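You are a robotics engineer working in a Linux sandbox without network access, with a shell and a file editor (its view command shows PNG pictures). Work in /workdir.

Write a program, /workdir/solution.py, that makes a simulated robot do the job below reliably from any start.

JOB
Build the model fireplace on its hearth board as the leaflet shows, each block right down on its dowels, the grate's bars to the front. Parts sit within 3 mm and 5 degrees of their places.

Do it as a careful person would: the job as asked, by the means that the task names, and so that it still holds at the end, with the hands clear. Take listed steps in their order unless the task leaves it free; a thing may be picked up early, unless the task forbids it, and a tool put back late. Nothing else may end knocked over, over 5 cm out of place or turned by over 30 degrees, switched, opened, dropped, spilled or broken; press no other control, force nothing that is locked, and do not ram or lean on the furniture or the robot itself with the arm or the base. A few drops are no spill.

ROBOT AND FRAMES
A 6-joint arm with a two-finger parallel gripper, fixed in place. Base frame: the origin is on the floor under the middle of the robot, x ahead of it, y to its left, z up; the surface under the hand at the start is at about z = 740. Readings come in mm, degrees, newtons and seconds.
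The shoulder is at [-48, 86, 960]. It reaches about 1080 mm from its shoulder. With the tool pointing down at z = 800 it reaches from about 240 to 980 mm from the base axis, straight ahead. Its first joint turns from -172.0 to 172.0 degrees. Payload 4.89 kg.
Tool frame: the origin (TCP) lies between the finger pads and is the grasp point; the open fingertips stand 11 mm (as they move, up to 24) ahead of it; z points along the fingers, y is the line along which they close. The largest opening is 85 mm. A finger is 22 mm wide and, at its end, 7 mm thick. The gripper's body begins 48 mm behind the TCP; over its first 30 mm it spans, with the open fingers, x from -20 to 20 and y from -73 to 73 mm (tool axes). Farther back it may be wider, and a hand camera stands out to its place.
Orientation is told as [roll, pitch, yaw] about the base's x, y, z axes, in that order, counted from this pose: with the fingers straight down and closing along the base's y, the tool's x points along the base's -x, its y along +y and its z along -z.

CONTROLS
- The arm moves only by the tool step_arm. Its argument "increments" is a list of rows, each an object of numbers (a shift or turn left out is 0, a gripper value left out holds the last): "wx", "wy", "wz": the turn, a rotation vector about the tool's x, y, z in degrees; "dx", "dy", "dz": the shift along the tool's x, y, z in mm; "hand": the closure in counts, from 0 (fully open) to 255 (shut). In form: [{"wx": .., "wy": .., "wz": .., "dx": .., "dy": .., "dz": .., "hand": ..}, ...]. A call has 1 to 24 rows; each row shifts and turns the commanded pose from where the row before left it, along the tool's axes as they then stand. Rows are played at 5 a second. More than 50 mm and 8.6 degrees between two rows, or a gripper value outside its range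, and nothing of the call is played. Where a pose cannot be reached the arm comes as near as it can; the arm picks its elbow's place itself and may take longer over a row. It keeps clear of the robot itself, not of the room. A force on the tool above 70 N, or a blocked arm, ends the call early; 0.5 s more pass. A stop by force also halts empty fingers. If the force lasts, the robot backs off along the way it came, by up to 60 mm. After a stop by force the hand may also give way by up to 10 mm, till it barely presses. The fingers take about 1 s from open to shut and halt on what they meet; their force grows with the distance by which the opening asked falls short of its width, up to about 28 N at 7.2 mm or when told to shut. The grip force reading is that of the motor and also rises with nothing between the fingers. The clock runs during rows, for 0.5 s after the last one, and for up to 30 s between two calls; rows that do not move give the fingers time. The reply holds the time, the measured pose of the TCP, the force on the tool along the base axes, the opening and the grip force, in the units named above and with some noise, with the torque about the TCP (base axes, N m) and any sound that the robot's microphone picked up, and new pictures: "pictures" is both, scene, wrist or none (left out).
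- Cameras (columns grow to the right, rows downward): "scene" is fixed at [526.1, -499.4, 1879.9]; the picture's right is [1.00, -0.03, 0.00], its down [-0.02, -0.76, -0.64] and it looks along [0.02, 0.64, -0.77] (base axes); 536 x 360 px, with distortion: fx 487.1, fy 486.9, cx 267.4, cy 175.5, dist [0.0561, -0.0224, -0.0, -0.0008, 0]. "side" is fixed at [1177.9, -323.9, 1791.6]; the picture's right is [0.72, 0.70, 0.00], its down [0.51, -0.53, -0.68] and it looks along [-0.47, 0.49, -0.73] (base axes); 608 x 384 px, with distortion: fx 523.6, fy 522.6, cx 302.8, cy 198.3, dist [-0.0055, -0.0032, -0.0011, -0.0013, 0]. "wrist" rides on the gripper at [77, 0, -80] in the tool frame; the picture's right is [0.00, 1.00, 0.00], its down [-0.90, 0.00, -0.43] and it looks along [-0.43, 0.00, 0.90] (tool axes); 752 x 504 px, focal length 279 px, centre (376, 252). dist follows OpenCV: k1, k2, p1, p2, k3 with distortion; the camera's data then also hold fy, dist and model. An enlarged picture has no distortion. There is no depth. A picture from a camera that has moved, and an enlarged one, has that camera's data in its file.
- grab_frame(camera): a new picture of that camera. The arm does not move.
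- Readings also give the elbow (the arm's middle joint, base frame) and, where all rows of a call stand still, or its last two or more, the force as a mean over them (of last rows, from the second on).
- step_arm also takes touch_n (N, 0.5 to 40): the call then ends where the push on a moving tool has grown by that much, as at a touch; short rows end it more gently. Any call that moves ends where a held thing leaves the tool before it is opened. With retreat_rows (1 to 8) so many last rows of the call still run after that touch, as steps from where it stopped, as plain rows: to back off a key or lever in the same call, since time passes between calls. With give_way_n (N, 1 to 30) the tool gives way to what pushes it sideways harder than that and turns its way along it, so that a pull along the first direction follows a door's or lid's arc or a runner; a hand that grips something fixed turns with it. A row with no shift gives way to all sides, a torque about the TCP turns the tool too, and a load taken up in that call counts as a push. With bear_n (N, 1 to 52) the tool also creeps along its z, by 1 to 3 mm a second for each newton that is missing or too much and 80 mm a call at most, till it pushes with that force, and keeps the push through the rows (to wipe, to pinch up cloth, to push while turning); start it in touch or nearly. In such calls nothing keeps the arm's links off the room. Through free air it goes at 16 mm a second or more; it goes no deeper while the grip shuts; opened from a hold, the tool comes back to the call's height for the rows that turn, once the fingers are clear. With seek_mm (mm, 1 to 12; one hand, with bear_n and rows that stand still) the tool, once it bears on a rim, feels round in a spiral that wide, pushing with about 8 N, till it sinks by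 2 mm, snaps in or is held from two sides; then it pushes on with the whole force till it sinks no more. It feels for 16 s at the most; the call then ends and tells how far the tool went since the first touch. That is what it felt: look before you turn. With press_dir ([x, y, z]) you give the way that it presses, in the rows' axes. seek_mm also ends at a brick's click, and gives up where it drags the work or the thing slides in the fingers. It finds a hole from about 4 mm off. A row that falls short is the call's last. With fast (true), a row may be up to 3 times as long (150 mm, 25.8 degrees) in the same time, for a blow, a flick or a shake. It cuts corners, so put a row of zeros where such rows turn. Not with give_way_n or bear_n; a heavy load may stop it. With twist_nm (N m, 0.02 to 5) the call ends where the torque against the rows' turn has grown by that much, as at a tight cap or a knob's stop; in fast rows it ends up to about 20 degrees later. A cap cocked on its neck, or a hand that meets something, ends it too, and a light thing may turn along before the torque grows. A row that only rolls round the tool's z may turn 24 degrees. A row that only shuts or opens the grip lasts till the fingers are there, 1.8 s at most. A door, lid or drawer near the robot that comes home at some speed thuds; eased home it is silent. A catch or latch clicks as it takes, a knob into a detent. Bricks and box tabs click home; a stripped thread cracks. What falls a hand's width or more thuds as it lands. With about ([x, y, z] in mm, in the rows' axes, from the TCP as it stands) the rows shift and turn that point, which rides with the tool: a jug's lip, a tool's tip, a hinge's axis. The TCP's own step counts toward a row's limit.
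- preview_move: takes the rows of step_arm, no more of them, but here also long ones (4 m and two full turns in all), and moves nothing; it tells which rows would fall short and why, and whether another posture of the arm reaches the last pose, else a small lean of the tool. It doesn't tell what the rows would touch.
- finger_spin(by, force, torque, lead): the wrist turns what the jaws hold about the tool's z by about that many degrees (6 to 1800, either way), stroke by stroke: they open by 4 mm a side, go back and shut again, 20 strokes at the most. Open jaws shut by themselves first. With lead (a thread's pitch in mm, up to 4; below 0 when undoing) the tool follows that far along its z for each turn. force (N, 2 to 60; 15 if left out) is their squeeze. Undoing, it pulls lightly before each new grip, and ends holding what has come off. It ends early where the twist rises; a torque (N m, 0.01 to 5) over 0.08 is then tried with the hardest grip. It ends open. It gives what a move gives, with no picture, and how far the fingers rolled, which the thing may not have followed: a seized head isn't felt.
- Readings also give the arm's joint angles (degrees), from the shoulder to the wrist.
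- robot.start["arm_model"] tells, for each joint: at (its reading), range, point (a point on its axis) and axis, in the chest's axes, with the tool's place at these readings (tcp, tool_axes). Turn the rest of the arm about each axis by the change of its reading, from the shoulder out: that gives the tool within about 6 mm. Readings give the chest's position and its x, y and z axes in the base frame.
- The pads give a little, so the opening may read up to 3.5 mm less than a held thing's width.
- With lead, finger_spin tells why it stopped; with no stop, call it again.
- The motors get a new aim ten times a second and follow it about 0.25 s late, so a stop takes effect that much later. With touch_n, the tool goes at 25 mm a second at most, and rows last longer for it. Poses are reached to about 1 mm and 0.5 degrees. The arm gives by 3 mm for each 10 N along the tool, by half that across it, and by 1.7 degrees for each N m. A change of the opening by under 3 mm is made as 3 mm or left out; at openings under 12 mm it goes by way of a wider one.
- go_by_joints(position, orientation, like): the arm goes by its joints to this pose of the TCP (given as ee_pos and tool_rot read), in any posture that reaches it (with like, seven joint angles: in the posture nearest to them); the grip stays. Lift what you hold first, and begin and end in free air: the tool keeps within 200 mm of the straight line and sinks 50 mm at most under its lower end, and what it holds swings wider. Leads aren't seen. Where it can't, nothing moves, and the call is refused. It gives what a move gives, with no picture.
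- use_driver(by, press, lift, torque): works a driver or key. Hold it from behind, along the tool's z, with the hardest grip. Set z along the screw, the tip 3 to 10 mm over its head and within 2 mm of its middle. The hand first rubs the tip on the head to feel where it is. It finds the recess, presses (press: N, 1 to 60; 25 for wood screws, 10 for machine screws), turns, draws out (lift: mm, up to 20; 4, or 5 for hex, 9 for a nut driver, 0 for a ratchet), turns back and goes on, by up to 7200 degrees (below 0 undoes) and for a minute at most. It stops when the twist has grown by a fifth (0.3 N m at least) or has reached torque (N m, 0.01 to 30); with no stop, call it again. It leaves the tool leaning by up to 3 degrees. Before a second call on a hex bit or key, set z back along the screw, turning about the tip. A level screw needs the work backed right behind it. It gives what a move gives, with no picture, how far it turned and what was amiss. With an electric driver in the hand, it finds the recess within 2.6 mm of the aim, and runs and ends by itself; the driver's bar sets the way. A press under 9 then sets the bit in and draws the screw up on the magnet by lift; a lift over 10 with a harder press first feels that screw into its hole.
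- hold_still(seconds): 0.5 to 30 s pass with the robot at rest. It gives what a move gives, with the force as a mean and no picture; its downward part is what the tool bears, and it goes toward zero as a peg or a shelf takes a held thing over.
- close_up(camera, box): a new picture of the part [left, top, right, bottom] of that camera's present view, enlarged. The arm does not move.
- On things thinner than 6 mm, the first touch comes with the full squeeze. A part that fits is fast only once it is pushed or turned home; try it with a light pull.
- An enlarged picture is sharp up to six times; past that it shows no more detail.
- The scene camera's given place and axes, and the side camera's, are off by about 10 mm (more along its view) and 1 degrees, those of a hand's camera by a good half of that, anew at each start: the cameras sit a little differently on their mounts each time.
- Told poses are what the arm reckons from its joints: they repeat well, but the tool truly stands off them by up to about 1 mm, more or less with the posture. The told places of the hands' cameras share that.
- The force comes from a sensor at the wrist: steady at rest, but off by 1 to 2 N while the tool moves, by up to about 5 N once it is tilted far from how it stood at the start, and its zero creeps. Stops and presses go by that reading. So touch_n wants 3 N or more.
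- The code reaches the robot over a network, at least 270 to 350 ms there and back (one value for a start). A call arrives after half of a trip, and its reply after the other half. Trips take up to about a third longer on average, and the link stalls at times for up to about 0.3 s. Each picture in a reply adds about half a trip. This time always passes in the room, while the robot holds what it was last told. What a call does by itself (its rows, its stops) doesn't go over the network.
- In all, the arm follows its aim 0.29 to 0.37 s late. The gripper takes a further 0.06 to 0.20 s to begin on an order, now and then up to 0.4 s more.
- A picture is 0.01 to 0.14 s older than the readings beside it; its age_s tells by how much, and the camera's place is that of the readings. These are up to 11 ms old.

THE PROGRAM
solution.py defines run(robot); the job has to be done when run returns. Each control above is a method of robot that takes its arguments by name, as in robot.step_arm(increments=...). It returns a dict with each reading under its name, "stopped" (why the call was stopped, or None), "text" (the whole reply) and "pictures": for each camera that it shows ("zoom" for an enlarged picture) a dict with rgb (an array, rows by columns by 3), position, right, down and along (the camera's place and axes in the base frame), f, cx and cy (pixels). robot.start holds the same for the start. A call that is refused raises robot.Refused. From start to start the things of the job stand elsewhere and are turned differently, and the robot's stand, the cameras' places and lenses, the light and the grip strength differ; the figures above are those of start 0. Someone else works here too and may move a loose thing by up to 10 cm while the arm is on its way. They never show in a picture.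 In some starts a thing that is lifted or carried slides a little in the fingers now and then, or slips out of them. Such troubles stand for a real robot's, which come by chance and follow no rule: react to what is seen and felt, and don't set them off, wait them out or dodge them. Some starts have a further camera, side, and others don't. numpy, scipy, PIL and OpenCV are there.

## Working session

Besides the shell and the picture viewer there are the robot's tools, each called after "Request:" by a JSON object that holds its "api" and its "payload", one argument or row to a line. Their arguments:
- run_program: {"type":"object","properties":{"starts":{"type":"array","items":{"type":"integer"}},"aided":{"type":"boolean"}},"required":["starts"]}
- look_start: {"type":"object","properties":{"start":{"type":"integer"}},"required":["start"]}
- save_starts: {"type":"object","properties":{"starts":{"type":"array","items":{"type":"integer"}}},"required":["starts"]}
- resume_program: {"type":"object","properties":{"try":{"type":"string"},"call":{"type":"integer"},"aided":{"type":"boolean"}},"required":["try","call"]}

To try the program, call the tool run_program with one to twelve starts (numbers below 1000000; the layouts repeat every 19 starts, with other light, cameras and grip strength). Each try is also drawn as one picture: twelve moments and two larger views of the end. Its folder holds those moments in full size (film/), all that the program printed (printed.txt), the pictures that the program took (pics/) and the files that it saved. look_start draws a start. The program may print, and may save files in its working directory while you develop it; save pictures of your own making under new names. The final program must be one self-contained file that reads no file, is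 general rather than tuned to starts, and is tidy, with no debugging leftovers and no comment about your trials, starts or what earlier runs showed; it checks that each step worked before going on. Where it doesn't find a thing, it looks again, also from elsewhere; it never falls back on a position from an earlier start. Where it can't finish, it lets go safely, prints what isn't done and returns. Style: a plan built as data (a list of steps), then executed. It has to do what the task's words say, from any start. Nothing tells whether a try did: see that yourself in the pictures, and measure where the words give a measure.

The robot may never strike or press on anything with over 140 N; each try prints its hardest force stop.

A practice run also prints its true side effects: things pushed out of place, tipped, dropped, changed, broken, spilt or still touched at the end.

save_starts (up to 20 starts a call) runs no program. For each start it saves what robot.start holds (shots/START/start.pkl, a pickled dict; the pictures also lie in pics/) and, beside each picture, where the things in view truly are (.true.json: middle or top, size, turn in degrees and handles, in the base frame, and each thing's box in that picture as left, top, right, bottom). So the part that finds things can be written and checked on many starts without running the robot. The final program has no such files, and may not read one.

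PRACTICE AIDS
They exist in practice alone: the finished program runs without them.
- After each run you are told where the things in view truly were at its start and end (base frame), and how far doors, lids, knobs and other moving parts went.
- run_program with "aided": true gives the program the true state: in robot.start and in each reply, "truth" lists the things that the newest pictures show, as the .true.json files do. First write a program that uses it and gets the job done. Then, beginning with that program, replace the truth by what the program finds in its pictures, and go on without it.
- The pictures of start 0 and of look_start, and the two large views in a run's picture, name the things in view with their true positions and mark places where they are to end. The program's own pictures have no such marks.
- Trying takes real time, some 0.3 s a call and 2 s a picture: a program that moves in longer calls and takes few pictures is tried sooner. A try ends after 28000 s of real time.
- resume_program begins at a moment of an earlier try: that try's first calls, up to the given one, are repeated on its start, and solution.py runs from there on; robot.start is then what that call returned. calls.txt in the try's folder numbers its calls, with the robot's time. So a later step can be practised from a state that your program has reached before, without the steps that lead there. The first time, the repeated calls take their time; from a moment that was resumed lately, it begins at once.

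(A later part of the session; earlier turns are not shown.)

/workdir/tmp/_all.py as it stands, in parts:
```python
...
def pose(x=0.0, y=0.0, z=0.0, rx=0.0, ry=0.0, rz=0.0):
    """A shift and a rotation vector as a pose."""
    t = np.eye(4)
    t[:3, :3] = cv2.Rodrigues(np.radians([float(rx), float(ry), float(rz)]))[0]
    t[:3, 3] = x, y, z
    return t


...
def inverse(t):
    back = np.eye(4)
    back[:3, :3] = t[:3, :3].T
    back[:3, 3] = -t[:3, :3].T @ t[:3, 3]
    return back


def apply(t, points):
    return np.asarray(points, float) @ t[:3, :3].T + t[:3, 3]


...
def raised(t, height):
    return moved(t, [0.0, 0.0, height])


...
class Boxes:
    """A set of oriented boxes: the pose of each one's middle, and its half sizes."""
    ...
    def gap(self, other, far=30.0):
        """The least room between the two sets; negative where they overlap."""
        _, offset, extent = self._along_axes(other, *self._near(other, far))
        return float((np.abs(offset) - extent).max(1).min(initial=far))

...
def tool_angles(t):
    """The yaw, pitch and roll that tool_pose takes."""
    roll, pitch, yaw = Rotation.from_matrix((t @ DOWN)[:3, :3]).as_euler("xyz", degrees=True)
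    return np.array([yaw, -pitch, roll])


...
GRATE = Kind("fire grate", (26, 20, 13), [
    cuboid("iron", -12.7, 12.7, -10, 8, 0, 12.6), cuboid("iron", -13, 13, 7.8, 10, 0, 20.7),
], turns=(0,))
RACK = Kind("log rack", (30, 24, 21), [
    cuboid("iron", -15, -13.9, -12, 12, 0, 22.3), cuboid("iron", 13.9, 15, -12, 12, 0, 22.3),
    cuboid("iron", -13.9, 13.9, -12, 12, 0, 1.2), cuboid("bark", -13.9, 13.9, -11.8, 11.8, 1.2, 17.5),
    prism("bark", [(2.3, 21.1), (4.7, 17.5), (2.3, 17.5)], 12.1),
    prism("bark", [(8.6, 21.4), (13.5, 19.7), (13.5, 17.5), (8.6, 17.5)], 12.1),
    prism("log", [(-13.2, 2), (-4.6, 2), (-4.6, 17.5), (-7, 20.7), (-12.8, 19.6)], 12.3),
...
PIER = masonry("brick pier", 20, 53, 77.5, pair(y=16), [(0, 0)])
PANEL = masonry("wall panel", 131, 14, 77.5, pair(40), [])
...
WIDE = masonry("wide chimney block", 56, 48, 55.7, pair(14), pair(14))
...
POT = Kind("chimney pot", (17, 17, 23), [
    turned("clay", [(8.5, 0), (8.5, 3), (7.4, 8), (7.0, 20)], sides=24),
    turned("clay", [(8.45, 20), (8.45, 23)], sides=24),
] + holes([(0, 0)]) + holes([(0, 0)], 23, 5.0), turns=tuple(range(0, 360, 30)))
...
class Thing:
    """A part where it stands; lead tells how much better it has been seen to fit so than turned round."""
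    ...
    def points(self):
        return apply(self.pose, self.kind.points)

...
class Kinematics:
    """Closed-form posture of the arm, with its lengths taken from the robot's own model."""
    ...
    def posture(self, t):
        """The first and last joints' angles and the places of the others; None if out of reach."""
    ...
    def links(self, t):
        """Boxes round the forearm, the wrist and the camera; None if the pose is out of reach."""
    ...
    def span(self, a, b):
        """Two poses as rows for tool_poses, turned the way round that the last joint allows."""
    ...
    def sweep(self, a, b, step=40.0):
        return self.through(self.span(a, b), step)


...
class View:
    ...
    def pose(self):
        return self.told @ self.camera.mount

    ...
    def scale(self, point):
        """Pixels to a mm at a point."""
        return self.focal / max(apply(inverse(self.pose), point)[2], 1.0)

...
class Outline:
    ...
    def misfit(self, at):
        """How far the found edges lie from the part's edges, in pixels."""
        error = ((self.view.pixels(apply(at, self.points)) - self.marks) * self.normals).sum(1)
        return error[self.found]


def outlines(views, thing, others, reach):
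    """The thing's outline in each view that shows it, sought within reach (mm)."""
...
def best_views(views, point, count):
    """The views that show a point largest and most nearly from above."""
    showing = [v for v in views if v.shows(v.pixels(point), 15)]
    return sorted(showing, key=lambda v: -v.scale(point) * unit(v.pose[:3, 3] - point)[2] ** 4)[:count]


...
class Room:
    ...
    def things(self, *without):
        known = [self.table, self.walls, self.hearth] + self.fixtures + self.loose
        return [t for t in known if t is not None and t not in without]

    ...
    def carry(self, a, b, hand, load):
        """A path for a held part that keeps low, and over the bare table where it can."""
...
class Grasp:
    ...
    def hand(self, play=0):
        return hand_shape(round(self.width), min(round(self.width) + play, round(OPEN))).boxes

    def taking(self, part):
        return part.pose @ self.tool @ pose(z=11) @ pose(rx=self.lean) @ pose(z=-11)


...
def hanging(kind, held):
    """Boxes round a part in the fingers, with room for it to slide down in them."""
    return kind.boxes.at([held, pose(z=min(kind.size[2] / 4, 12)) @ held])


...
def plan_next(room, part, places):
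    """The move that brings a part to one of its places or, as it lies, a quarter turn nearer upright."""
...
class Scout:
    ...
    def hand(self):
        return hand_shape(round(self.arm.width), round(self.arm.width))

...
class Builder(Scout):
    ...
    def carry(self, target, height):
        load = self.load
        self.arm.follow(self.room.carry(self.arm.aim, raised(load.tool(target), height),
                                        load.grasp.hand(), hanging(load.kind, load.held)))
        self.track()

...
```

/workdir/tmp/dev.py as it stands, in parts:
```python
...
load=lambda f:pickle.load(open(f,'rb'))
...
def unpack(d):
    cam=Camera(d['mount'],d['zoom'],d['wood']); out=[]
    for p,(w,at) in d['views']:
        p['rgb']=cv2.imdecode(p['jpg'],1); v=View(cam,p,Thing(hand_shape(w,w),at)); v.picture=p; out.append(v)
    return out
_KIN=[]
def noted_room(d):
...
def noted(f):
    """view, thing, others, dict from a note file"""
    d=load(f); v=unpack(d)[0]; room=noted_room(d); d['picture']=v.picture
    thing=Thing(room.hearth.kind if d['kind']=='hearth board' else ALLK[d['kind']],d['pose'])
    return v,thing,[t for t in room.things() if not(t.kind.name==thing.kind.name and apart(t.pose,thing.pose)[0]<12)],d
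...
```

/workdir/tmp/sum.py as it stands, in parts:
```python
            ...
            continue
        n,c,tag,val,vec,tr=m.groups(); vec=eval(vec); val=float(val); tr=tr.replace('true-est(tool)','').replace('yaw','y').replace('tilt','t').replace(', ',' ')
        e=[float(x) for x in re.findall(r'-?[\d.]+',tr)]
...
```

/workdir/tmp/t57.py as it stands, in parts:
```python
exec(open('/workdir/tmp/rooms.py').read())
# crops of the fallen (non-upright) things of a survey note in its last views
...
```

View /workdir/tmp/o.png

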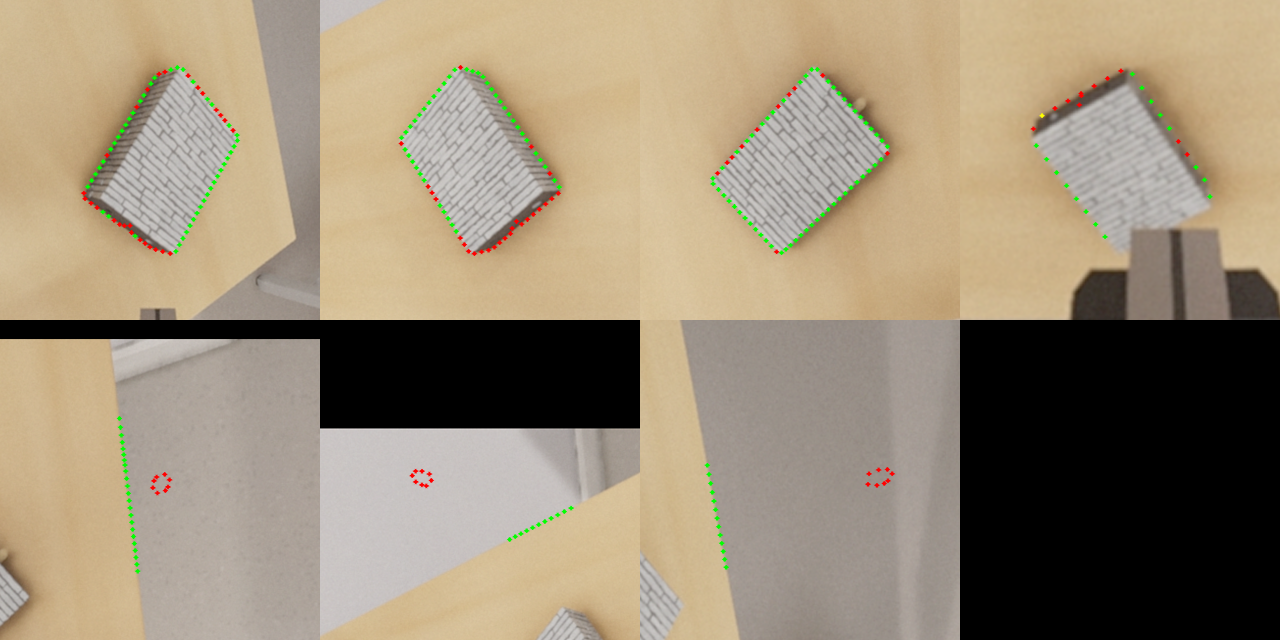

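```bash
cd /workdir && grep -H ' fallen ' runs/0[12]*/log.txt | grep -v 027_start58 | sed -e 's/runs\///; s/\/log.txt://; s/true-est(tool)//' | cut -c1-140; du -sh runs; df -h . | tail -1
```

```text
021_start20106 c342 fallen wide chimney block 0.75 [1.4, -0.0, -0.0, -10.0]  [1.4, -2.6, -5.5] yaw 0 tilt 0
021_start20119 c392 fallen wide chimney block 0.62 [6.3, 0.1, 10.0, -0.0]  [0.7, -0.6, 0.2] yaw -0 tilt 90
021_start28  4 c44 fallen wall panel 0.30 [1.7, 10.0, 0.8, 0.5]  [189.0, -366.7, 188.3] yaw 52 tilt 0
021_start28  5 c52 fallen wall panel 0.64 [0.0, 0.8, 9.7, -2.4]  [-302.8, -562.7, 111.7] yaw -2 tilt 0
021_start28  6 c54 fallen wall panel 0.81 [7.9, -0.0, 0.0, 10.0]  [0.1, -0.1, 0.5] yaw -0 tilt 0
022_start19101 c345 fallen wall panel 0.85 [7.6, -0.0, -0.1, 10.0]  [-0.2, -0.1, -0.4] yaw -0 tilt 0
022_start19142 c491 fallen wall panel 0.76 [7.0, 0.0, -0.0, 10.0]  [-0.6, -0.4, 0.3] yaw 0 tilt 0
022_start21 39 c139 fallen chimney breast 0.81 [7.6, -0.0, -0.1, 10.0]  [0.4, 0.0, 0.1] yaw -0 tilt 0
022_start21 44 c169 fallen chimney breast 0.75 [6.9, 0.0, -0.0, 10.0]  [0.5, 0.4, -0.1] yaw -0 tilt 0
022_start21 45 c169 fallen fire grate 0.08 [0.0, -6.4, 7.0, 3.1]  [83.9, 186.4, -147.4] yaw 17 tilt 0
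022_start21 46 c178 fallen fire grate 0.85 [7.8, -0.0, 0.1, 10.0]  [-0.3, -0.2, 1.0] yaw -0 tilt 0
022_start30  4 c45 fallen log rack 0.73 [7.3, -0.0, 0.1, 10.0]  [0.1, -0.1, 0.7] yaw 0 tilt 0
022_start30 62 c213 fallen brick pier 0.71 [6.4, 10.0, -0.1, 0.0]  [-5.8, -2.3, 2.7] yaw -72 tilt 90
022_start30 67 c244 fallen brick pier 0.71 [7.4, 10.0, 0.0, 0.0]  [0.4, -0.1, -0.0] yaw 49 tilt 90
022_start30 68 c244 fallen log rack 0.09 [0.0, -5.9, 2.4, 7.7]  [103.1, -338.5, -79.5] yaw -5 tilt 0
022_start30 69 c256 fallen log rack 0.13 [1.0, -5.8, 3.2, -7.5]  [-334.3, -63.8, -161.7] yaw 20 tilt 0
022_start30 70 c266 fallen log rack 0.50 [5.1, -0.0, 0.4, 10.0]  [0.9, -0.7, 0.1] yaw 0 tilt 0
022_start30 71 c275 fallen log rack 0.53 [4.9, -0.3, 0.4, 10.0]  [0.8, -0.9, 0.4] yaw 0 tilt 0
022_start30 72 c275 fallen log rack 0.33 [1.6, -3.2, 8.6, 4.0]  [-89.9, 433.9, 14.9] yaw -14 tilt 0
022_start30 80 c309 fallen brick pier 0.10 [1.1, 1.0, 0.4, 9.9]  [14.2, 39.2, -4.6] yaw 84 tilt 0
022_start30 81 c309 fallen chimney coping 0.22 [1.7, -1.2, 9.9, 0.6]  [-187.7, -192.6, 141.2] yaw -69 tilt 0
022_start30 82 c318 fallen brick pier 0.49 [4.9, 2.4, 7.1, 6.6]  [53.2, 20.4, 66.8] yaw 75 tilt 0
022_start30 83 c327 fallen brick pier 0.78 [0.0, -2.3, 9.7, -0.0]  [243.5, 352.7, -54.8] yaw -84 tilt 0
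022_start30 84 c338 fallen brick pier 0.61 [6.1, -10.0, -0.0, 0.0]  [0.8, 0.2, 0.3] yaw 19 tilt 90
022_start33 29 c118 fallen log rack 0.75 [6.9, 0.0, -0.0, 10.0]  [0.1, 0.3, 0.8] yaw 0 tilt 0
022_start33 34 c147 fallen log rack 0.74 [7.9, 0.1, 0.0, 10.0]  [-0.4, 0.1, 0.8] yaw -1 tilt 0
022_start33 35 c147 fallen fire grate 0.00 [0.0, 9.4, 0.3, -3.4]  [-286.4, 143.1, -167.1] yaw -56 tilt 0
022_start33 36 c156 fallen fire grate 0.14 [1.2, -1.6, 9.7, -1.7]  [209.8, 74.7, -140.0] yaw -20 tilt 0
022_start33 37 c165 fallen fire grate 0.26 [1.3, -2.2, 9.7, -0.8]  [127.9, 78.9, -82.6] yaw -24 tilt 0
022_start33 38 c174 fallen fire grate 0.90 [8.8, 0.0, 0.1, 10.0]  [0.6, 0.7, 0.5] yaw 0 tilt 0
022_start33107 c379 fallen lintel 0.73 [6.7, -0.0, -0.2, 10.0]  [0.5, 0.3, 0.4] yaw 0 tilt 0
022_start33112 c407 fallen lintel 0.77 [7.6, -0.0, 0.1, 10.0]  [-0.4, -0.3, 0.5] yaw 0 tilt 0
022_start33113 c407 fallen log rack 0.18 [1.3, -9.9, -1.3, 0.9]  [15.8, 260.2, -154.5] yaw 35 tilt 0
022_start33114 c415 fallen log rack 0.14 [1.1, 1.5, -0.1, 9.9]  [27.9, 223.1, -193.4] yaw 65 tilt 0
022_start33115 c423 fallen log rack 0.39 [1.7, -8.9, 4.3, 1.4]  [-4.2, -3.9, 4.0] yaw 15 tilt 0
022_start33116 c426 fallen log rack 0.21 [0.0, -3.0, -6.4, 7.0]  [-185.6, -329.8, -315.3] yaw -36 tilt 0
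022_start33121 c455 fallen lintel 0.77 [8.0, -0.0, 0.1, 10.0]  [-0.3, -0.4, 0.5] yaw 0 tilt 0
022_start33122 c455 fallen log rack 0.10 [0.7, 9.8, 1.4, 1.4]  [-133.7, 215.1, -169.1] yaw 28 tilt 0
022_start33123 c455 fallen log rack 0.10 [0.7, 9.8, 1.4, 1.4]  [-133.7, 215.1, -169.1] yaw 28 tilt 0
022_start33124 c467 fallen log rack 0.25 [0.0, 7.5, -6.4, 1.4]  [213.9, -230.6, -143.4] yaw 81 tilt 0
022_start33125 c467 fallen log rack 0.25 [0.0, 7.5, -6.4, 1.4]  [213.9, -230.6, -143.4] yaw 81 tilt 0
022_start33126 c477 fallen log rack 0.66 [6.7, 0.1, -0.5, 10.0]  [0.5, -0.4, 0.7] yaw -1 tilt 0
022_start33127 c477 fallen log rack 0.66 [6.7, 0.1, -0.5, 10.0]  [0.5, -0.4, 0.7] yaw -1 tilt 0
022_start33128 c477 fallen log rack 0.37 [1.0, -4.0, 8.3, 3.8]  [-58.4, 490.3, -7.1] yaw -37 tilt 0
022_start33129 c477 fallen log rack 0.37 [1.0, -4.0, 8.3, 3.8]  [-58.4, 490.3, -7.1] yaw -37 tilt 0
022_start33133 c502 fallen lintel 0.86 [8.5, 0.0, -0.0, 10.0]  [0.1, 0.7, 0.2] yaw 0 tilt 0
022_start33134 c502 fallen log rack 0.08 [0.0, -9.4, 2.3, -2.7]  [106.6, -204.9, -82.7] yaw 14 tilt 0
022_start33135 c511 fallen log rack 0.10 [0.6, -1.2, 9.9, -1.0]  [163.3, -186.9, -104.2] yaw 65 tilt 0
022_start33136 c515 fallen log rack 0.25 [1.5, 0.2, 9.1, -4.0]  [-291.5, 272.7, -294.9] yaw -52 tilt 0
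022_start33140 c541 fallen log rack 0.20 [0.0, -1.9, 8.8, -4.4]  [5.6, -0.3, 21.4] yaw -84 tilt 0
022_start33141 c543 fallen log rack 0.31 [0.0, 8.5, 4.1, 3.3]  [197.1, 380.1, -243.2] yaw -85 tilt 0
022_start33145 c568 fallen log rack 0.63 [7.3, -0.8, -1.9, 9.8]  [2.0, 0.2, 2.0] yaw -3 tilt 0
022_start33146 c568 fallen log rack 0.35 [1.6, -3.7, 8.4, 3.9]  [-59.8, 490.4, 4.9] yaw -38 tilt 0
022_start33150 c593 fallen log rack 0.17 [1.2, 0.9, 5.2, 8.5]  [6.6, -2.2, 24.2] yaw 81 tilt 0
022_start33151 c597 fallen log rack 0.21 [1.7, -2.6, -1.4, 9.6]  [-293.2, 274.6, -293.7] yaw 36 tilt 0
022_start33155 c624 fallen log rack 0.52 [4.6, -0.6, -0.4, 10.0]  [-1.6, 8.0, 3.9] yaw -1 tilt 0
022_start33156 c627 fallen log rack 0.34 [0.0, -3.3, 8.6, 3.9]  [197.3, 378.0, -244.6] yaw -43 tilt 0
022_start33160 c652 fallen log rack 0.28 [1.0, -7.3, -1.3, 6.7]  [6.0, -2.9, 24.5] yaw 1 tilt 0
022_start33161 c652 fallen log rack 0.42 [1.9, -4.3, 8.2, 3.8]  [-62.5, 490.6, 2.0] yaw -37 tilt 0
022_start33165 c677 fallen lintel 0.79 [7.7, -0.0, 0.0, 10.0]  [0.2, 0.7, 0.4] yaw 0 tilt 0
022_start33166 c677 fallen log rack 0.08 [0.7, 3.1, 2.0, -9.3]  [108.4, -203.9, -79.4] yaw -29 tilt 0
022_start33167 c677 fallen chimney pot 0.00 [0.0, 3.8, -2.1, 9.0]  [524.7, 69.7, -229.6] yaw -64 tilt 0
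022_start33168 c688 fallen log rack 0.27 [2.0, -9.8, 0.4, 2.1]  [-166.9, 19.9, 81.0] yaw 57 tilt 0
022_start33169 c688 fallen chimney pot 0.17 [1.4, 2.6, -9.6, 0.3]  [-441.7, 442.8, -26.4] yaw 31 tilt 0
022_start33170 c696 fallen log rack 0.13 [1.5, 10.0, 0.4, -0.2]  [159.1, -177.3, -107.4] yaw -1 tilt 0
022_start33171 c696 fallen chimney pot 0.00 [0.0, 0.4, -1.8, 9.8]  [559.1, 79.5, -246.6] yaw -52 tilt 0
022_start33172 c705 fallen log rack 0.11 [0.0, 2.0, 5.2, -8.3]  [-296.7, -266.6, -27.7] yaw 64 tilt 0
022_start33173 c705 fallen chimney pot 0.80 [8.1, 0.0, 0.0, 10.0]  [0.1, 0.5, 1.2] yaw -66 tilt 0
022_start33174 c710 fallen log rack 0.22 [2.1, -2.2, -1.0, 9.7]  [-294.0, 273.1, -294.4] yaw 33 tilt 0
022_start33178 c736 fallen lintel 0.79 [7.4, -0.0, -0.0, 10.0]  [-0.5, -0.2, 0.4] yaw 0 tilt 0
022_start33179 c736 fallen log rack 0.17 [0.8, -2.5, 9.6, -1.4]  [109.4, 186.1, -104.4] yaw -26 tilt 0
022_start33180 c747 fallen log rack 0.14 [1.1, -0.0, -0.9, -10.0]  [-58.0, -206.1, -148.7] yaw -25 tilt 0
022_start33181 c749 fallen log rack 0.35 [2.1, -3.7, 8.6, 3.6]  [-188.4, -335.6, -311.0] yaw -37 tilt 0
022_start33185 c774 fallen log rack 0.11 [1.5, 1.0, -3.4, 9.4]  [8.5, -4.1, 22.4] yaw 3 tilt 0
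022_start33186 c774 fallen log rack 0.30 [1.2, -3.0, 5.7, -7.6]  [-68.6, 493.4, -0.6] yaw -36 tilt 0
022_start33190 c799 fallen lintel 0.83 [7.5, 0.0, 0.1, 10.0]  [0.3, 0.4, 0.2] yaw 0 tilt 0
022_start33191 c799 fallen log rack 0.09 [0.9, 2.4, 1.9, -9.5]  [108.2, -204.0, -77.1] yaw -28 tilt 0
022_start33192 c808 fallen log rack 0.19 [1.4, -1.7, -0.3, -9.8]  [170.0, -182.4, -120.3] yaw 70 tilt 0
022_start33193 c812 fallen log rack 0.24 [1.1, 8.8, -1.0, -4.7]  [-295.0, 272.2, -293.0] yaw 43 tilt 0
022_start33197 c838 fallen lintel 0.81 [8.1, -0.0, -0.1, 10.0]  [-0.1, 0.5, 0.3] yaw 0 tilt 0
022_start33198 c838 fallen log rack 0.18 [1.5, 0.5, -0.7, -10.0]  [179.5, -104.4, -119.8] yaw -26 tilt 0
022_start33199 c838 fallen chimney pot 0.06 [0.6, 3.6, -0.7, 9.3]  [416.3, 355.6, -185.6] yaw -60 tilt 0
022_start33200 c843 fallen log rack 0.34 [1.3, -7.7, -1.6, -6.2]  [38.5, 185.2, 2.4] yaw 44 tilt 0
022_start33201 c843 fallen chimney pot 0.26 [0.0, -9.5, -2.5, 2.0]  [381.2, -17.9, -116.2] yaw -4 tilt 0
022_start33202 c853 fallen log rack 0.15 [1.4, 0.7, 0.4, -10.0]  [84.5, 181.2, -155.8] yaw -20 tilt 0
022_start33203 c853 fallen chimney pot 0.30 [0.0, 9.3, -3.2, 1.7]  [-362.3, 344.1, -335.8] yaw -35 tilt 0
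022_start33204 c862 fallen log rack 0.11 [1.0, 0.9, -0.1, -10.0]  [-186.7, -447.2, -32.1] yaw -25 tilt 0
022_start33205 c862 fallen chimney pot 0.83 [8.1, 0.1, -0.0, 10.0]  [-0.3, 0.5, 0.6] yaw -24 tilt 0
022_start33206 c865 fallen log rack 0.37 [2.2, -3.2, 8.7, 3.7]  [-189.1, -336.0, -306.5] yaw -41 tilt 0
022_start33210 c891 fallen lintel 0.83 [8.1, 0.0, -0.0, 10.0]  [-0.3, -0.4, 0.6] yaw 0 tilt 0
022_start33211 c891 fallen log rack 0.09 [0.9, 3.3, 2.3, -9.2]  [-8.2, 206.6, -134.0] yaw -30 tilt 0
022_start33212 c900 fallen log rack 0.15 [0.0, 9.2, 2.4, 3.0]  [-146.5, 181.1, -201.0] yaw -74 tilt 0
022_start33213 c900 fallen log rack 0.37 [1.7, -3.1, 8.7, 3.9]  [-476.0, -111.4, -60.7] yaw -42 tilt 0
022_start33217 c925 fallen log rack 0.22 [1.7, 9.0, -3.4, 2.8]  [7.2, 0.2, 24.9] yaw 22 tilt 0
022_start33218 c929 fallen log rack 0.22 [1.6, -9.6, -0.7, -2.7]  [-290.4, 274.7, -289.9] yaw 24 tilt 0
022_start33222 c954 fallen lintel 0.87 [8.3, 0.0, -0.0, 10.0]  [-0.6, 0.1, 0.5] yaw 0 tilt 0
022_start33223 c954 fallen log rack 0.13 [0.6, -9.4, 1.3, -3.1]  [113.3, 189.6, -95.7] yaw -3 tilt 0
022_start33224 c965 fallen log rack 0.16 [0.6, 9.8, -1.5, 0.9]  [-93.2, -168.0, -141.7] yaw -83 tilt 0
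022_start33225 c967 fallen log rack 0.19 [1.4, -3.4, 8.0, 4.9]  [-186.6, -331.4, -315.1] yaw -39 tilt 0
022_start41 38 c141 fallen chimney breast 0.67 [6.6, -0.1, 0.0, 10.0]  [-0.0, -0.4, -0.1] yaw 1 tilt 0
026_start38  4 c45 fallen chimney coping 0.88 [8.5, 0.1, -0.0, 10.0]  [0.1, 0.5, 0.5] yaw 0 tilt 0
026_start38 13 c83 fallen fire grate 0.96 [9.3, 0.0, -0.2, 10.0]  [0.5, 0.7, 0.0] yaw 0 tilt 0
026_start40 35 c116 fallen log rack 0.81 [7.9, 0.1, -0.0, 10.0]  [0.3, 0.4, 0.4] yaw 0 tilt 0
026_start40128 c318 fallen wall panel 0.79 [6.7, 0.0, 0.0, 10.0]  [0.2, -0.7, 0.5] yaw -0 tilt 0
026_start40129 c321 fallen wall panel 0.20 [1.8, 9.9, -1.6, 0.3]  [-560.3, -98.7, -169.8] yaw -90 tilt 0
026_start52  4 c44 fallen chimney pot 0.14 [2.6, 9.9, -1.1, -0.4]  [-337.1, 218.8, -62.4] yaw 15 tilt 0
026_start52  5 c52 fallen chimney pot 0.78 [7.4, -0.1, 0.0, 10.0]  [0.6, 1.2, 0.8] yaw 24 tilt 0
026_start52 26 c108 fallen log rack 0.08 [0.0, 0.5, 1.8, 9.8]  [-157.9, -208.8, 168.1] yaw 61 tilt 0
026_start52 27 c108 fallen chimney pot 0.00 [0.0, 2.9, 8.4, 4.6]  [-539.5, 113.4, -177.0] yaw 31 tilt 0
026_start52 28 c117 fallen chimney pot 0.00 [0.0, -5.6, 2.6, 7.9]  [-342.9, 344.7, -318.7] yaw -68 tilt 0
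026_start52 29 c122 fallen chimney pot 0.54 [0.0, -5.2, -5.9, 6.1]  [373.3, -12.4, -101.5] yaw -87 tilt 0
026_start52 30 c132 fallen chimney pot 0.83 [8.4, -0.0, 0.1, 10.0]  [0.2, 1.3, 1.0] yaw -18 tilt 0
026_start52102 c300 fallen lintel 0.25 [0.7, 0.0, 9.9, -1.3]  [334.7, -132.9, -113.4] yaw -80 tilt 0
026_start52103 c300 fallen chimney pot 0.18 [0.0, -0.7, 4.4, 8.9]  [569.0, 94.8, -231.4] yaw 33 tilt 0
026_start52104 c302 fallen lintel 0.68 [6.6, -0.0, -0.0, 10.0]  [-0.0, -1.1, 0.4] yaw -0 tilt 0
026_start52105 c302 fallen chimney pot 0.15 [1.4, -8.2, 2.7, 5.1]  [196.1, -306.4, -29.7] yaw -83 tilt 0
026_start52106 c311 fallen chimney pot 0.82 [8.3, -0.0, -0.0, 10.0]  [-0.3, 1.1, 0.9] yaw -36 tilt 0
026_start52185 c458 fallen lintel 0.76 [2.6, 0.5, -0.0, 10.0]  [1.2, 0.3, -0.1] yaw -0 tilt 2
026_start52224 c556 fallen chimney pot 0.14 [0.0, -2.2, 8.9, 3.9]  [-92.0, -384.9, -238.3] yaw 48 tilt 0
026_start52225 c565 fallen chimney pot 0.80 [7.7, 0.0, 0.0, 10.0]  [0.1, 1.3, 0.7] yaw 73 tilt 0
027_start45179 c437 fallen chimney coping 0.86 [9.3, 0.0, -0.1, 10.0]  [0.0, -0.7, -0.1] yaw -0 tilt 0
027_start45188 c472 fallen chimney coping 0.98 [8.6, 0.0, -0.0, 10.0]  [-0.3, -0.1, 0.1] yaw 0 tilt 0
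027_start45210 c542 fallen chimney pot 0.69 [6.8, 9.6, -2.7, -0.0]  [0.3, -0.1, -0.8] yaw -1 tilt 90
027_start45214 c568 fallen chimney pot 0.77 [7.2, 0.0, -10.0, 0.2]  [-0.1, -0.3, -0.5] yaw 0 tilt 90
027_start47174 c438 fallen chimney pot 0.84 [8.3, 0.7, 10.0, 0.3]  [0.1, 0.6, -0.1] yaw 1 tilt 90
027_start51165 c367 fallen wall panel 0.82 [8.2, -0.0, -0.0, 10.0]  [-0.8, 0.2, 0.3] yaw 0 tilt 0
027_start57 11 c72 fallen fire grate 0.88 [8.9, 0.1, 0.2, 10.0]  [-0.4, 0.5, 0.4] yaw -0 tilt 0
027_start60  4 c42 fallen brick pier 0.49 [3.8, -1.1, 9.9, 1.0]  [128.4, 246.0, 34.5] yaw -24 tilt 0
027_start60  5 c51 fallen brick pier 0.76 [7.5, -0.0, -0.0, 10.0]  [0.2, 0.2, 0.1] yaw 0 tilt 0
027_start71  4 c47 fallen chimney pot 0.29 [1.1, -2.0, -0.5, 9.8]  [-446.2, 441.5, -26.5] yaw 37 tilt 0
027_start71  5 c55 fallen chimney pot 0.83 [8.4, -0.0, 0.0, 10.0]  [-0.3, 0.5, 0.5] yaw -74 tilt 0
028_start102 93 c242 fallen wall panel 0.78 [6.4, -0.0, -0.0, 10.0]  [-0.0, 0.5, -0.5] yaw -0 tilt 0
028_start104100 c274 fallen wall panel 0.72 [7.2, -0.0, 10.0, 0.1]  [-0.1, -0.2, -0.2] yaw -0 tilt 90
028_start104111 c311 fallen wall panel 0.66 [6.6, -0.0, 10.0, -0.0]  [0.3, -0.6, 0.1] yaw -0 tilt 90
028_start108  4 c45 fallen wide chimney block 0.61 [0.0, -4.4, 2.8, 8.5]  [10.1, -193.3, 91.2] yaw 1 tilt 0
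028_start108  5 c53 fallen wide chimney block 0.00 [1.6, 1.0, -9.5, 2.8]  [-297.3, 50.9, 270.7] yaw -1 tilt 0
028_start108  6 c62 fallen wide chimney block 0.75 [7.4, -0.0, 0.0, 10.0]  [-1.1, -0.4, 0.6] yaw -0 tilt 0
028_start113 23 c94 fallen log rack 0.79 [7.2, 0.1, 0.1, 10.0]  [0.2, 0.7, 0.3] yaw 0 tilt 0
028_start113 33 c141 fallen log rack 0.73 [6.9, 0.2, 0.0, 10.0]  [-0.3, -0.1, 0.5] yaw -1 tilt 0
028_start113 57 c211 fallen log rack 0.68 [6.7, 0.0, -0.1, 10.0]  [0.1, 0.4, 0.4] yaw 0 tilt 0
028_start113 96 c310 fallen brick pier 0.67 [6.9, -0.0, -10.0, 0.0]  [-0.0, -0.2, 0.6] yaw -0 tilt 90
028_start113105 c349 fallen brick pier 0.70 [6.8, -10.0, 0.0, 0.0]  [4.6, 5.3, -0.0] yaw -39 tilt 90
028_start113106 c349 fallen brick pier 0.66 [0.0, -2.2, -0.0, 9.8]  [-52.2, -86.1, 42.1] yaw 31 tilt 90
028_start123  4 c44 fallen wall panel 0.23 [2.5, -2.2, 1.3, -9.7]  [191.0, -331.6, 138.0] yaw -4 tilt 0
028_start123  5 c52 fallen wall panel 0.12 [0.0, 9.8, 1.7, -0.0]  [-182.4, -521.1, 105.3] yaw 87 tilt 0
028_start123  6 c54 fallen wall panel 0.92 [8.7, -0.0, -0.0, 10.0]  [0.4, 0.6, 0.5] yaw -0 tilt 0
028_start123 15 c90 fallen fire grate 0.86 [8.7, 0.1, -10.0, -0.3]  [-0.4, 0.6, -0.2] yaw -1 tilt 90
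028_start123 24 c128 fallen fire grate 0.91 [9.1, 0.0, -10.0, 0.0]  [-0.1, -0.0, -0.3] yaw 0 tilt 90
028_start134  4 c45 fallen log rack 0.63 [5.5, 0.0, 0.0, 10.0]  [0.2, -0.1, 0.6] yaw 0 tilt 0
8.1G	runs
/dev/vda        252G  9.7G   72G  12% /
```

```bash
cd /workdir && cat > tmp/t58.py <<'EOF'
exec(open('/workdir/tmp/rooms.py').read())
_KIN.append(Kinematics(load('/workdir/runs/028_start104/start.pkl')))
for f,z in [('n118_held',77),('n120_held',75),('n126_held',76)]:
    v,t,o,d=noted(f'/workdir/runs/028_start104/{f}.pkl'); room=noted_room(d)
    at=raised(v.hand.pose,z-(t.pose[2,3]-room.hearth.pose[2,3])); L=room.kinematics.links(at)
    print(tool_angles(at),[round(Boxes(L.poses[k],L.halves[k]).gap(room.table.boxes,100),1) for k in range(4)],[round(j[2]-740) for j in room.kinematics.posture(at)['joints']])
d=load('/workdir/runs/028_start104/n101_survey.pkl'); room=noted_room(d); part=[t for t in room.loose if t.kind is PANEL][0]
m=plan_next(room,part,[]); room.loose.remove(part); b=raised(m.target@m.grasp.tool,m.drop); a=raised(m.grasp.taking(part),m.lift)
print(tool_angles(a),tool_angles(b),a[:3,3],b[:3,3],room.kinematics.span(a,b),[(p['turn'],p['roll']) for p in map(room.kinematics.posture,(a,b))])
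print(room.carry(a,b,m.grasp.hand(),hanging(PANEL,inverse(m.grasp.tool))) is not None, room.kinematics.sweep(a,b) is not None, room.kinematics.roll_limit)
EOF
python3 tmp/t58.py
```

```text
[-134.6  -60.8    0.6] [-6.8, 10.9, -11.0, 100.0] [431, 69, 69, 154]
[-134.8  -60.5    0.2] [-6.2, 11.0, -11.2, 100.0] [433, 69, 69, 153]
[-135.3  -60.3   -0.3] [-4.6, 12.8, -9.4, 100.0] [434, 70, 70, 154]Traceback (most recent call last):
  File "/workdir/tmp/t58.py", line 8, in <module>
    m=plan_next(room,part,[]); room.loose.remove(part); b=raised(m.target@m.grasp.tool,m.drop); a=raised(m.grasp.taking(part),m.lift)
                                                                 ^^^^^^^^
AttributeError: 'NoneType' object has no attribute 'target'
```

```bash
cd /workdir && grep -n 'posture(\|links(' src/*.py | grep -v 'def '; python3 -c "
import pickle;m=pickle.load(open('/workdir/shots/0/start.pkl','rb'))['arm_model'];print(m['range'])"
```

```text
src/30_arm.py:65:        posture = self.posture(t)
src/30_arm.py:78:        ends = [self.posture(a), self.posture(b)]
src/30_arm.py:97:        return path if all(self.posture(t) for t in path) else None
src/50_room.py:41:        links = [self.kinematics.links(t) for t in path]
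src/50_room.py:48:        links = self.kinematics.links(at)
src/50_room.py:64:            return next((s for s in shifts if self.kinematics.posture(s)), t)
src/50_room.py:239:    if not over_table(room, at[None], hand)[0] or not room.kinematics.posture(at):
src/50_room.py:263:        if not usable or not room.kinematics.posture(at) or fingers.at(way).gap(part.boxes) <= 0:
src/60_scout.py:83:            if self.visit(t for t in poses if self.arm.kinematics.posture(moved(t, -12 * inward))):
[[-170.0, 170.0], [-95.0, 112.0], [0.0, 0.0], [2.0, 164.0], [-66.0, 273.0], [-170.0, 170.0], [-175.0, 175.0]]
```

```bash
cd /workdir && cat > tmp/t59.py <<'EOF'
exec(open('/workdir/tmp/rooms.py').read())
def tally(seen,thing,tol,only=False):
    near=due=0
    for o in seen:
        w=1+o.hollow; lim=max(1.2,tol*o.view.scale(thing.middle))
        near+=w[o.found]@(np.abs(o.misfit(thing.pose))<lim); due+=w.sum()
    return near,due
cases=[('021_start20',107,WIDE),('021_start20',120,WIDE),('022_start30',63,PIER),('022_start30',73,PIER),('022_start30',85,PIER),('027_start45',211,POT),('027_start45',215,POT),('027_start47',175,POT),
('028_start104',101,PANEL),('028_start104',112,PANEL),('028_start113',97,PIER),('028_start113',107,PIER),('028_start123',16,GRATE),('028_start123',25,GRATE),('028_start102',94,PANEL),('026_start52',6,POT),('028_start113',24,RACK),('027_start57',12,GRATE)]
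for run,n,kind in cases:
    d=load(f'/workdir/runs/{run}/n{n:03d}_survey.pkl'); views=unpack(d); room=noted_room(d)
    t=min([t for t in room.loose if t.kind is kind],key=lambda t:(t.upright,-max(v.scale(t.middle) for v in best_views(views,t.middle,30))))
    vs=sorted(best_views(views,t.middle,len(views)),key=lambda v:-v.scale(t.middle))[:4]
    tr=min([x for x in d['truth'] if x['name'].endswith(kind.name)],key=lambda x:np.linalg.norm(x['centre']-t.middle)); row=[]
    for flip in [f for f in kind.flips if np.allclose(np.abs(np.diag(f)),1)]:
        th=Thing(kind,t.pose@flip); near,due=tally(outlines(vs,th,room.things(t),1.5),th,0.9)
        mid=apply(th.pose,(kind.points.min(0)+kind.points.max(0))/2)
        row.append('%s z%+.0f %d/%d e%.0f off%.0f'%('',flip[2,2],near,due,2.2*near-0.6*due,np.linalg.norm(mid-tr['centre'])))
    print(run,n,kind.name[-6:],'up%.0f'%t.pose[2,2],'tilt',tr['tilt'],'|'.join(row))
EOF
python3 tmp/t59.py
```

```text
021_start20 107  block up-1 tilt 0  z-1 226/297 e319 off1| z-1 226/297 e319 off1| z+1 429/590 e590 off6| z+1 429/590 e590 off6
021_start20 120  block up0 tilt 90  z-1 201/371 e220 off6| z-1 201/371 e220 off6| z+1 270/435 e333 off1| z+1 270/435 e333 off1
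022_start30 63 k pier up0 tilt 90  z-1 292/471 e360 off1| z-1 292/471 e360 off1| z+1 192/299 e243 off7| z+1 192/299 e243 off7
022_start30 73 k pier up0 tilt 90  z-1 205/392 e216 off7| z-1 205/392 e216 off7| z+1 282/453 e349 off1| z+1 282/453 e349 off1
022_start30 85 k pier up0 tilt 90  z-1 201/371 e220 off7| z-1 201/371 e220 off7| z+1 237/383 e292 off1| z+1 237/383 e292 off1
027_start45 211 ey pot up-0 tilt 90  z-1 118/258 e105 off1| z-1 118/258 e105 off1| z+1 157/251 e195 off1| z+1 157/251 e195 off1
027_start45 215 ey pot up0 tilt 90  z-1 110/197 e124 off0| z-1 110/197 e124 off0| z+1 168/223 e236 off0| z+1 168/223 e236 off0
027_start47 175 ey pot up0 tilt 90  z-1 83/215 e54 off1| z-1 83/215 e54 off1| z+1 178/217 e261 off1| z+1 178/217 e261 off1
028_start104 101  panel up0 tilt 90  z-1 259/372 e347 off0| z-1 259/372 e347 off0| z+1 227/308 e315 off0| z+1 227/308 e315 off0
028_start104 112  panel up0 tilt 90  z-1 258/482 e278 off1| z-1 258/482 e278 off1| z+1 218/324 e285 off1| z+1 218/324 e285 off1
028_start113 97 k pier up0 tilt 90  z-1 248/446 e278 off7| z-1 248/446 e278 off7| z+1 318/461 e423 off1| z+1 318/461 e423 off1
028_start113 107 k pier up1 tilt 90  z-1 47/401 e-137 off109| z-1 47/401 e-137 off109| z+1 47/71 e61 off109| z+1 47/71 e61 off109
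028_start123 16  grate up0 tilt 90  z-1 67/141 e63 off7| z-1 77/145 e82 off7| z+1 74/143 e77 off1| z+1 126/152 e186 off1
028_start123 25  grate up0 tilt 90  z-1 68/129 e72 off8| z-1 72/131 e80 off8| z+1 76/127 e91 off0| z+1 125/130 e197 off0
028_start102 94  panel up1 tilt 0  z-1 166/603 e3 off1| z-1 166/603 e3 off1| z+1 166/265 e206 off1| z+1 166/265 e206 off1
026_start52 6 ey pot up1 tilt 0  z-1 74/283 e-7 off1| z-1 74/283 e-7 off1| z+1 324/428 e456 off1| z+1 324/428 e456 off1
028_start113 24 g rack up1 tilt 0  z-1 111/195 e127 off2| z-1 113/195 e132 off2| z+1 186/318 e218 off1| z+1 228/317 e311 off1
027_start57 12  grate up1 tilt 0  z-1 95/125 e134 off8| z-1 93/115 e136 off8| z+1 88/147 e105 off1| z+1 131/146 e201 off1
```

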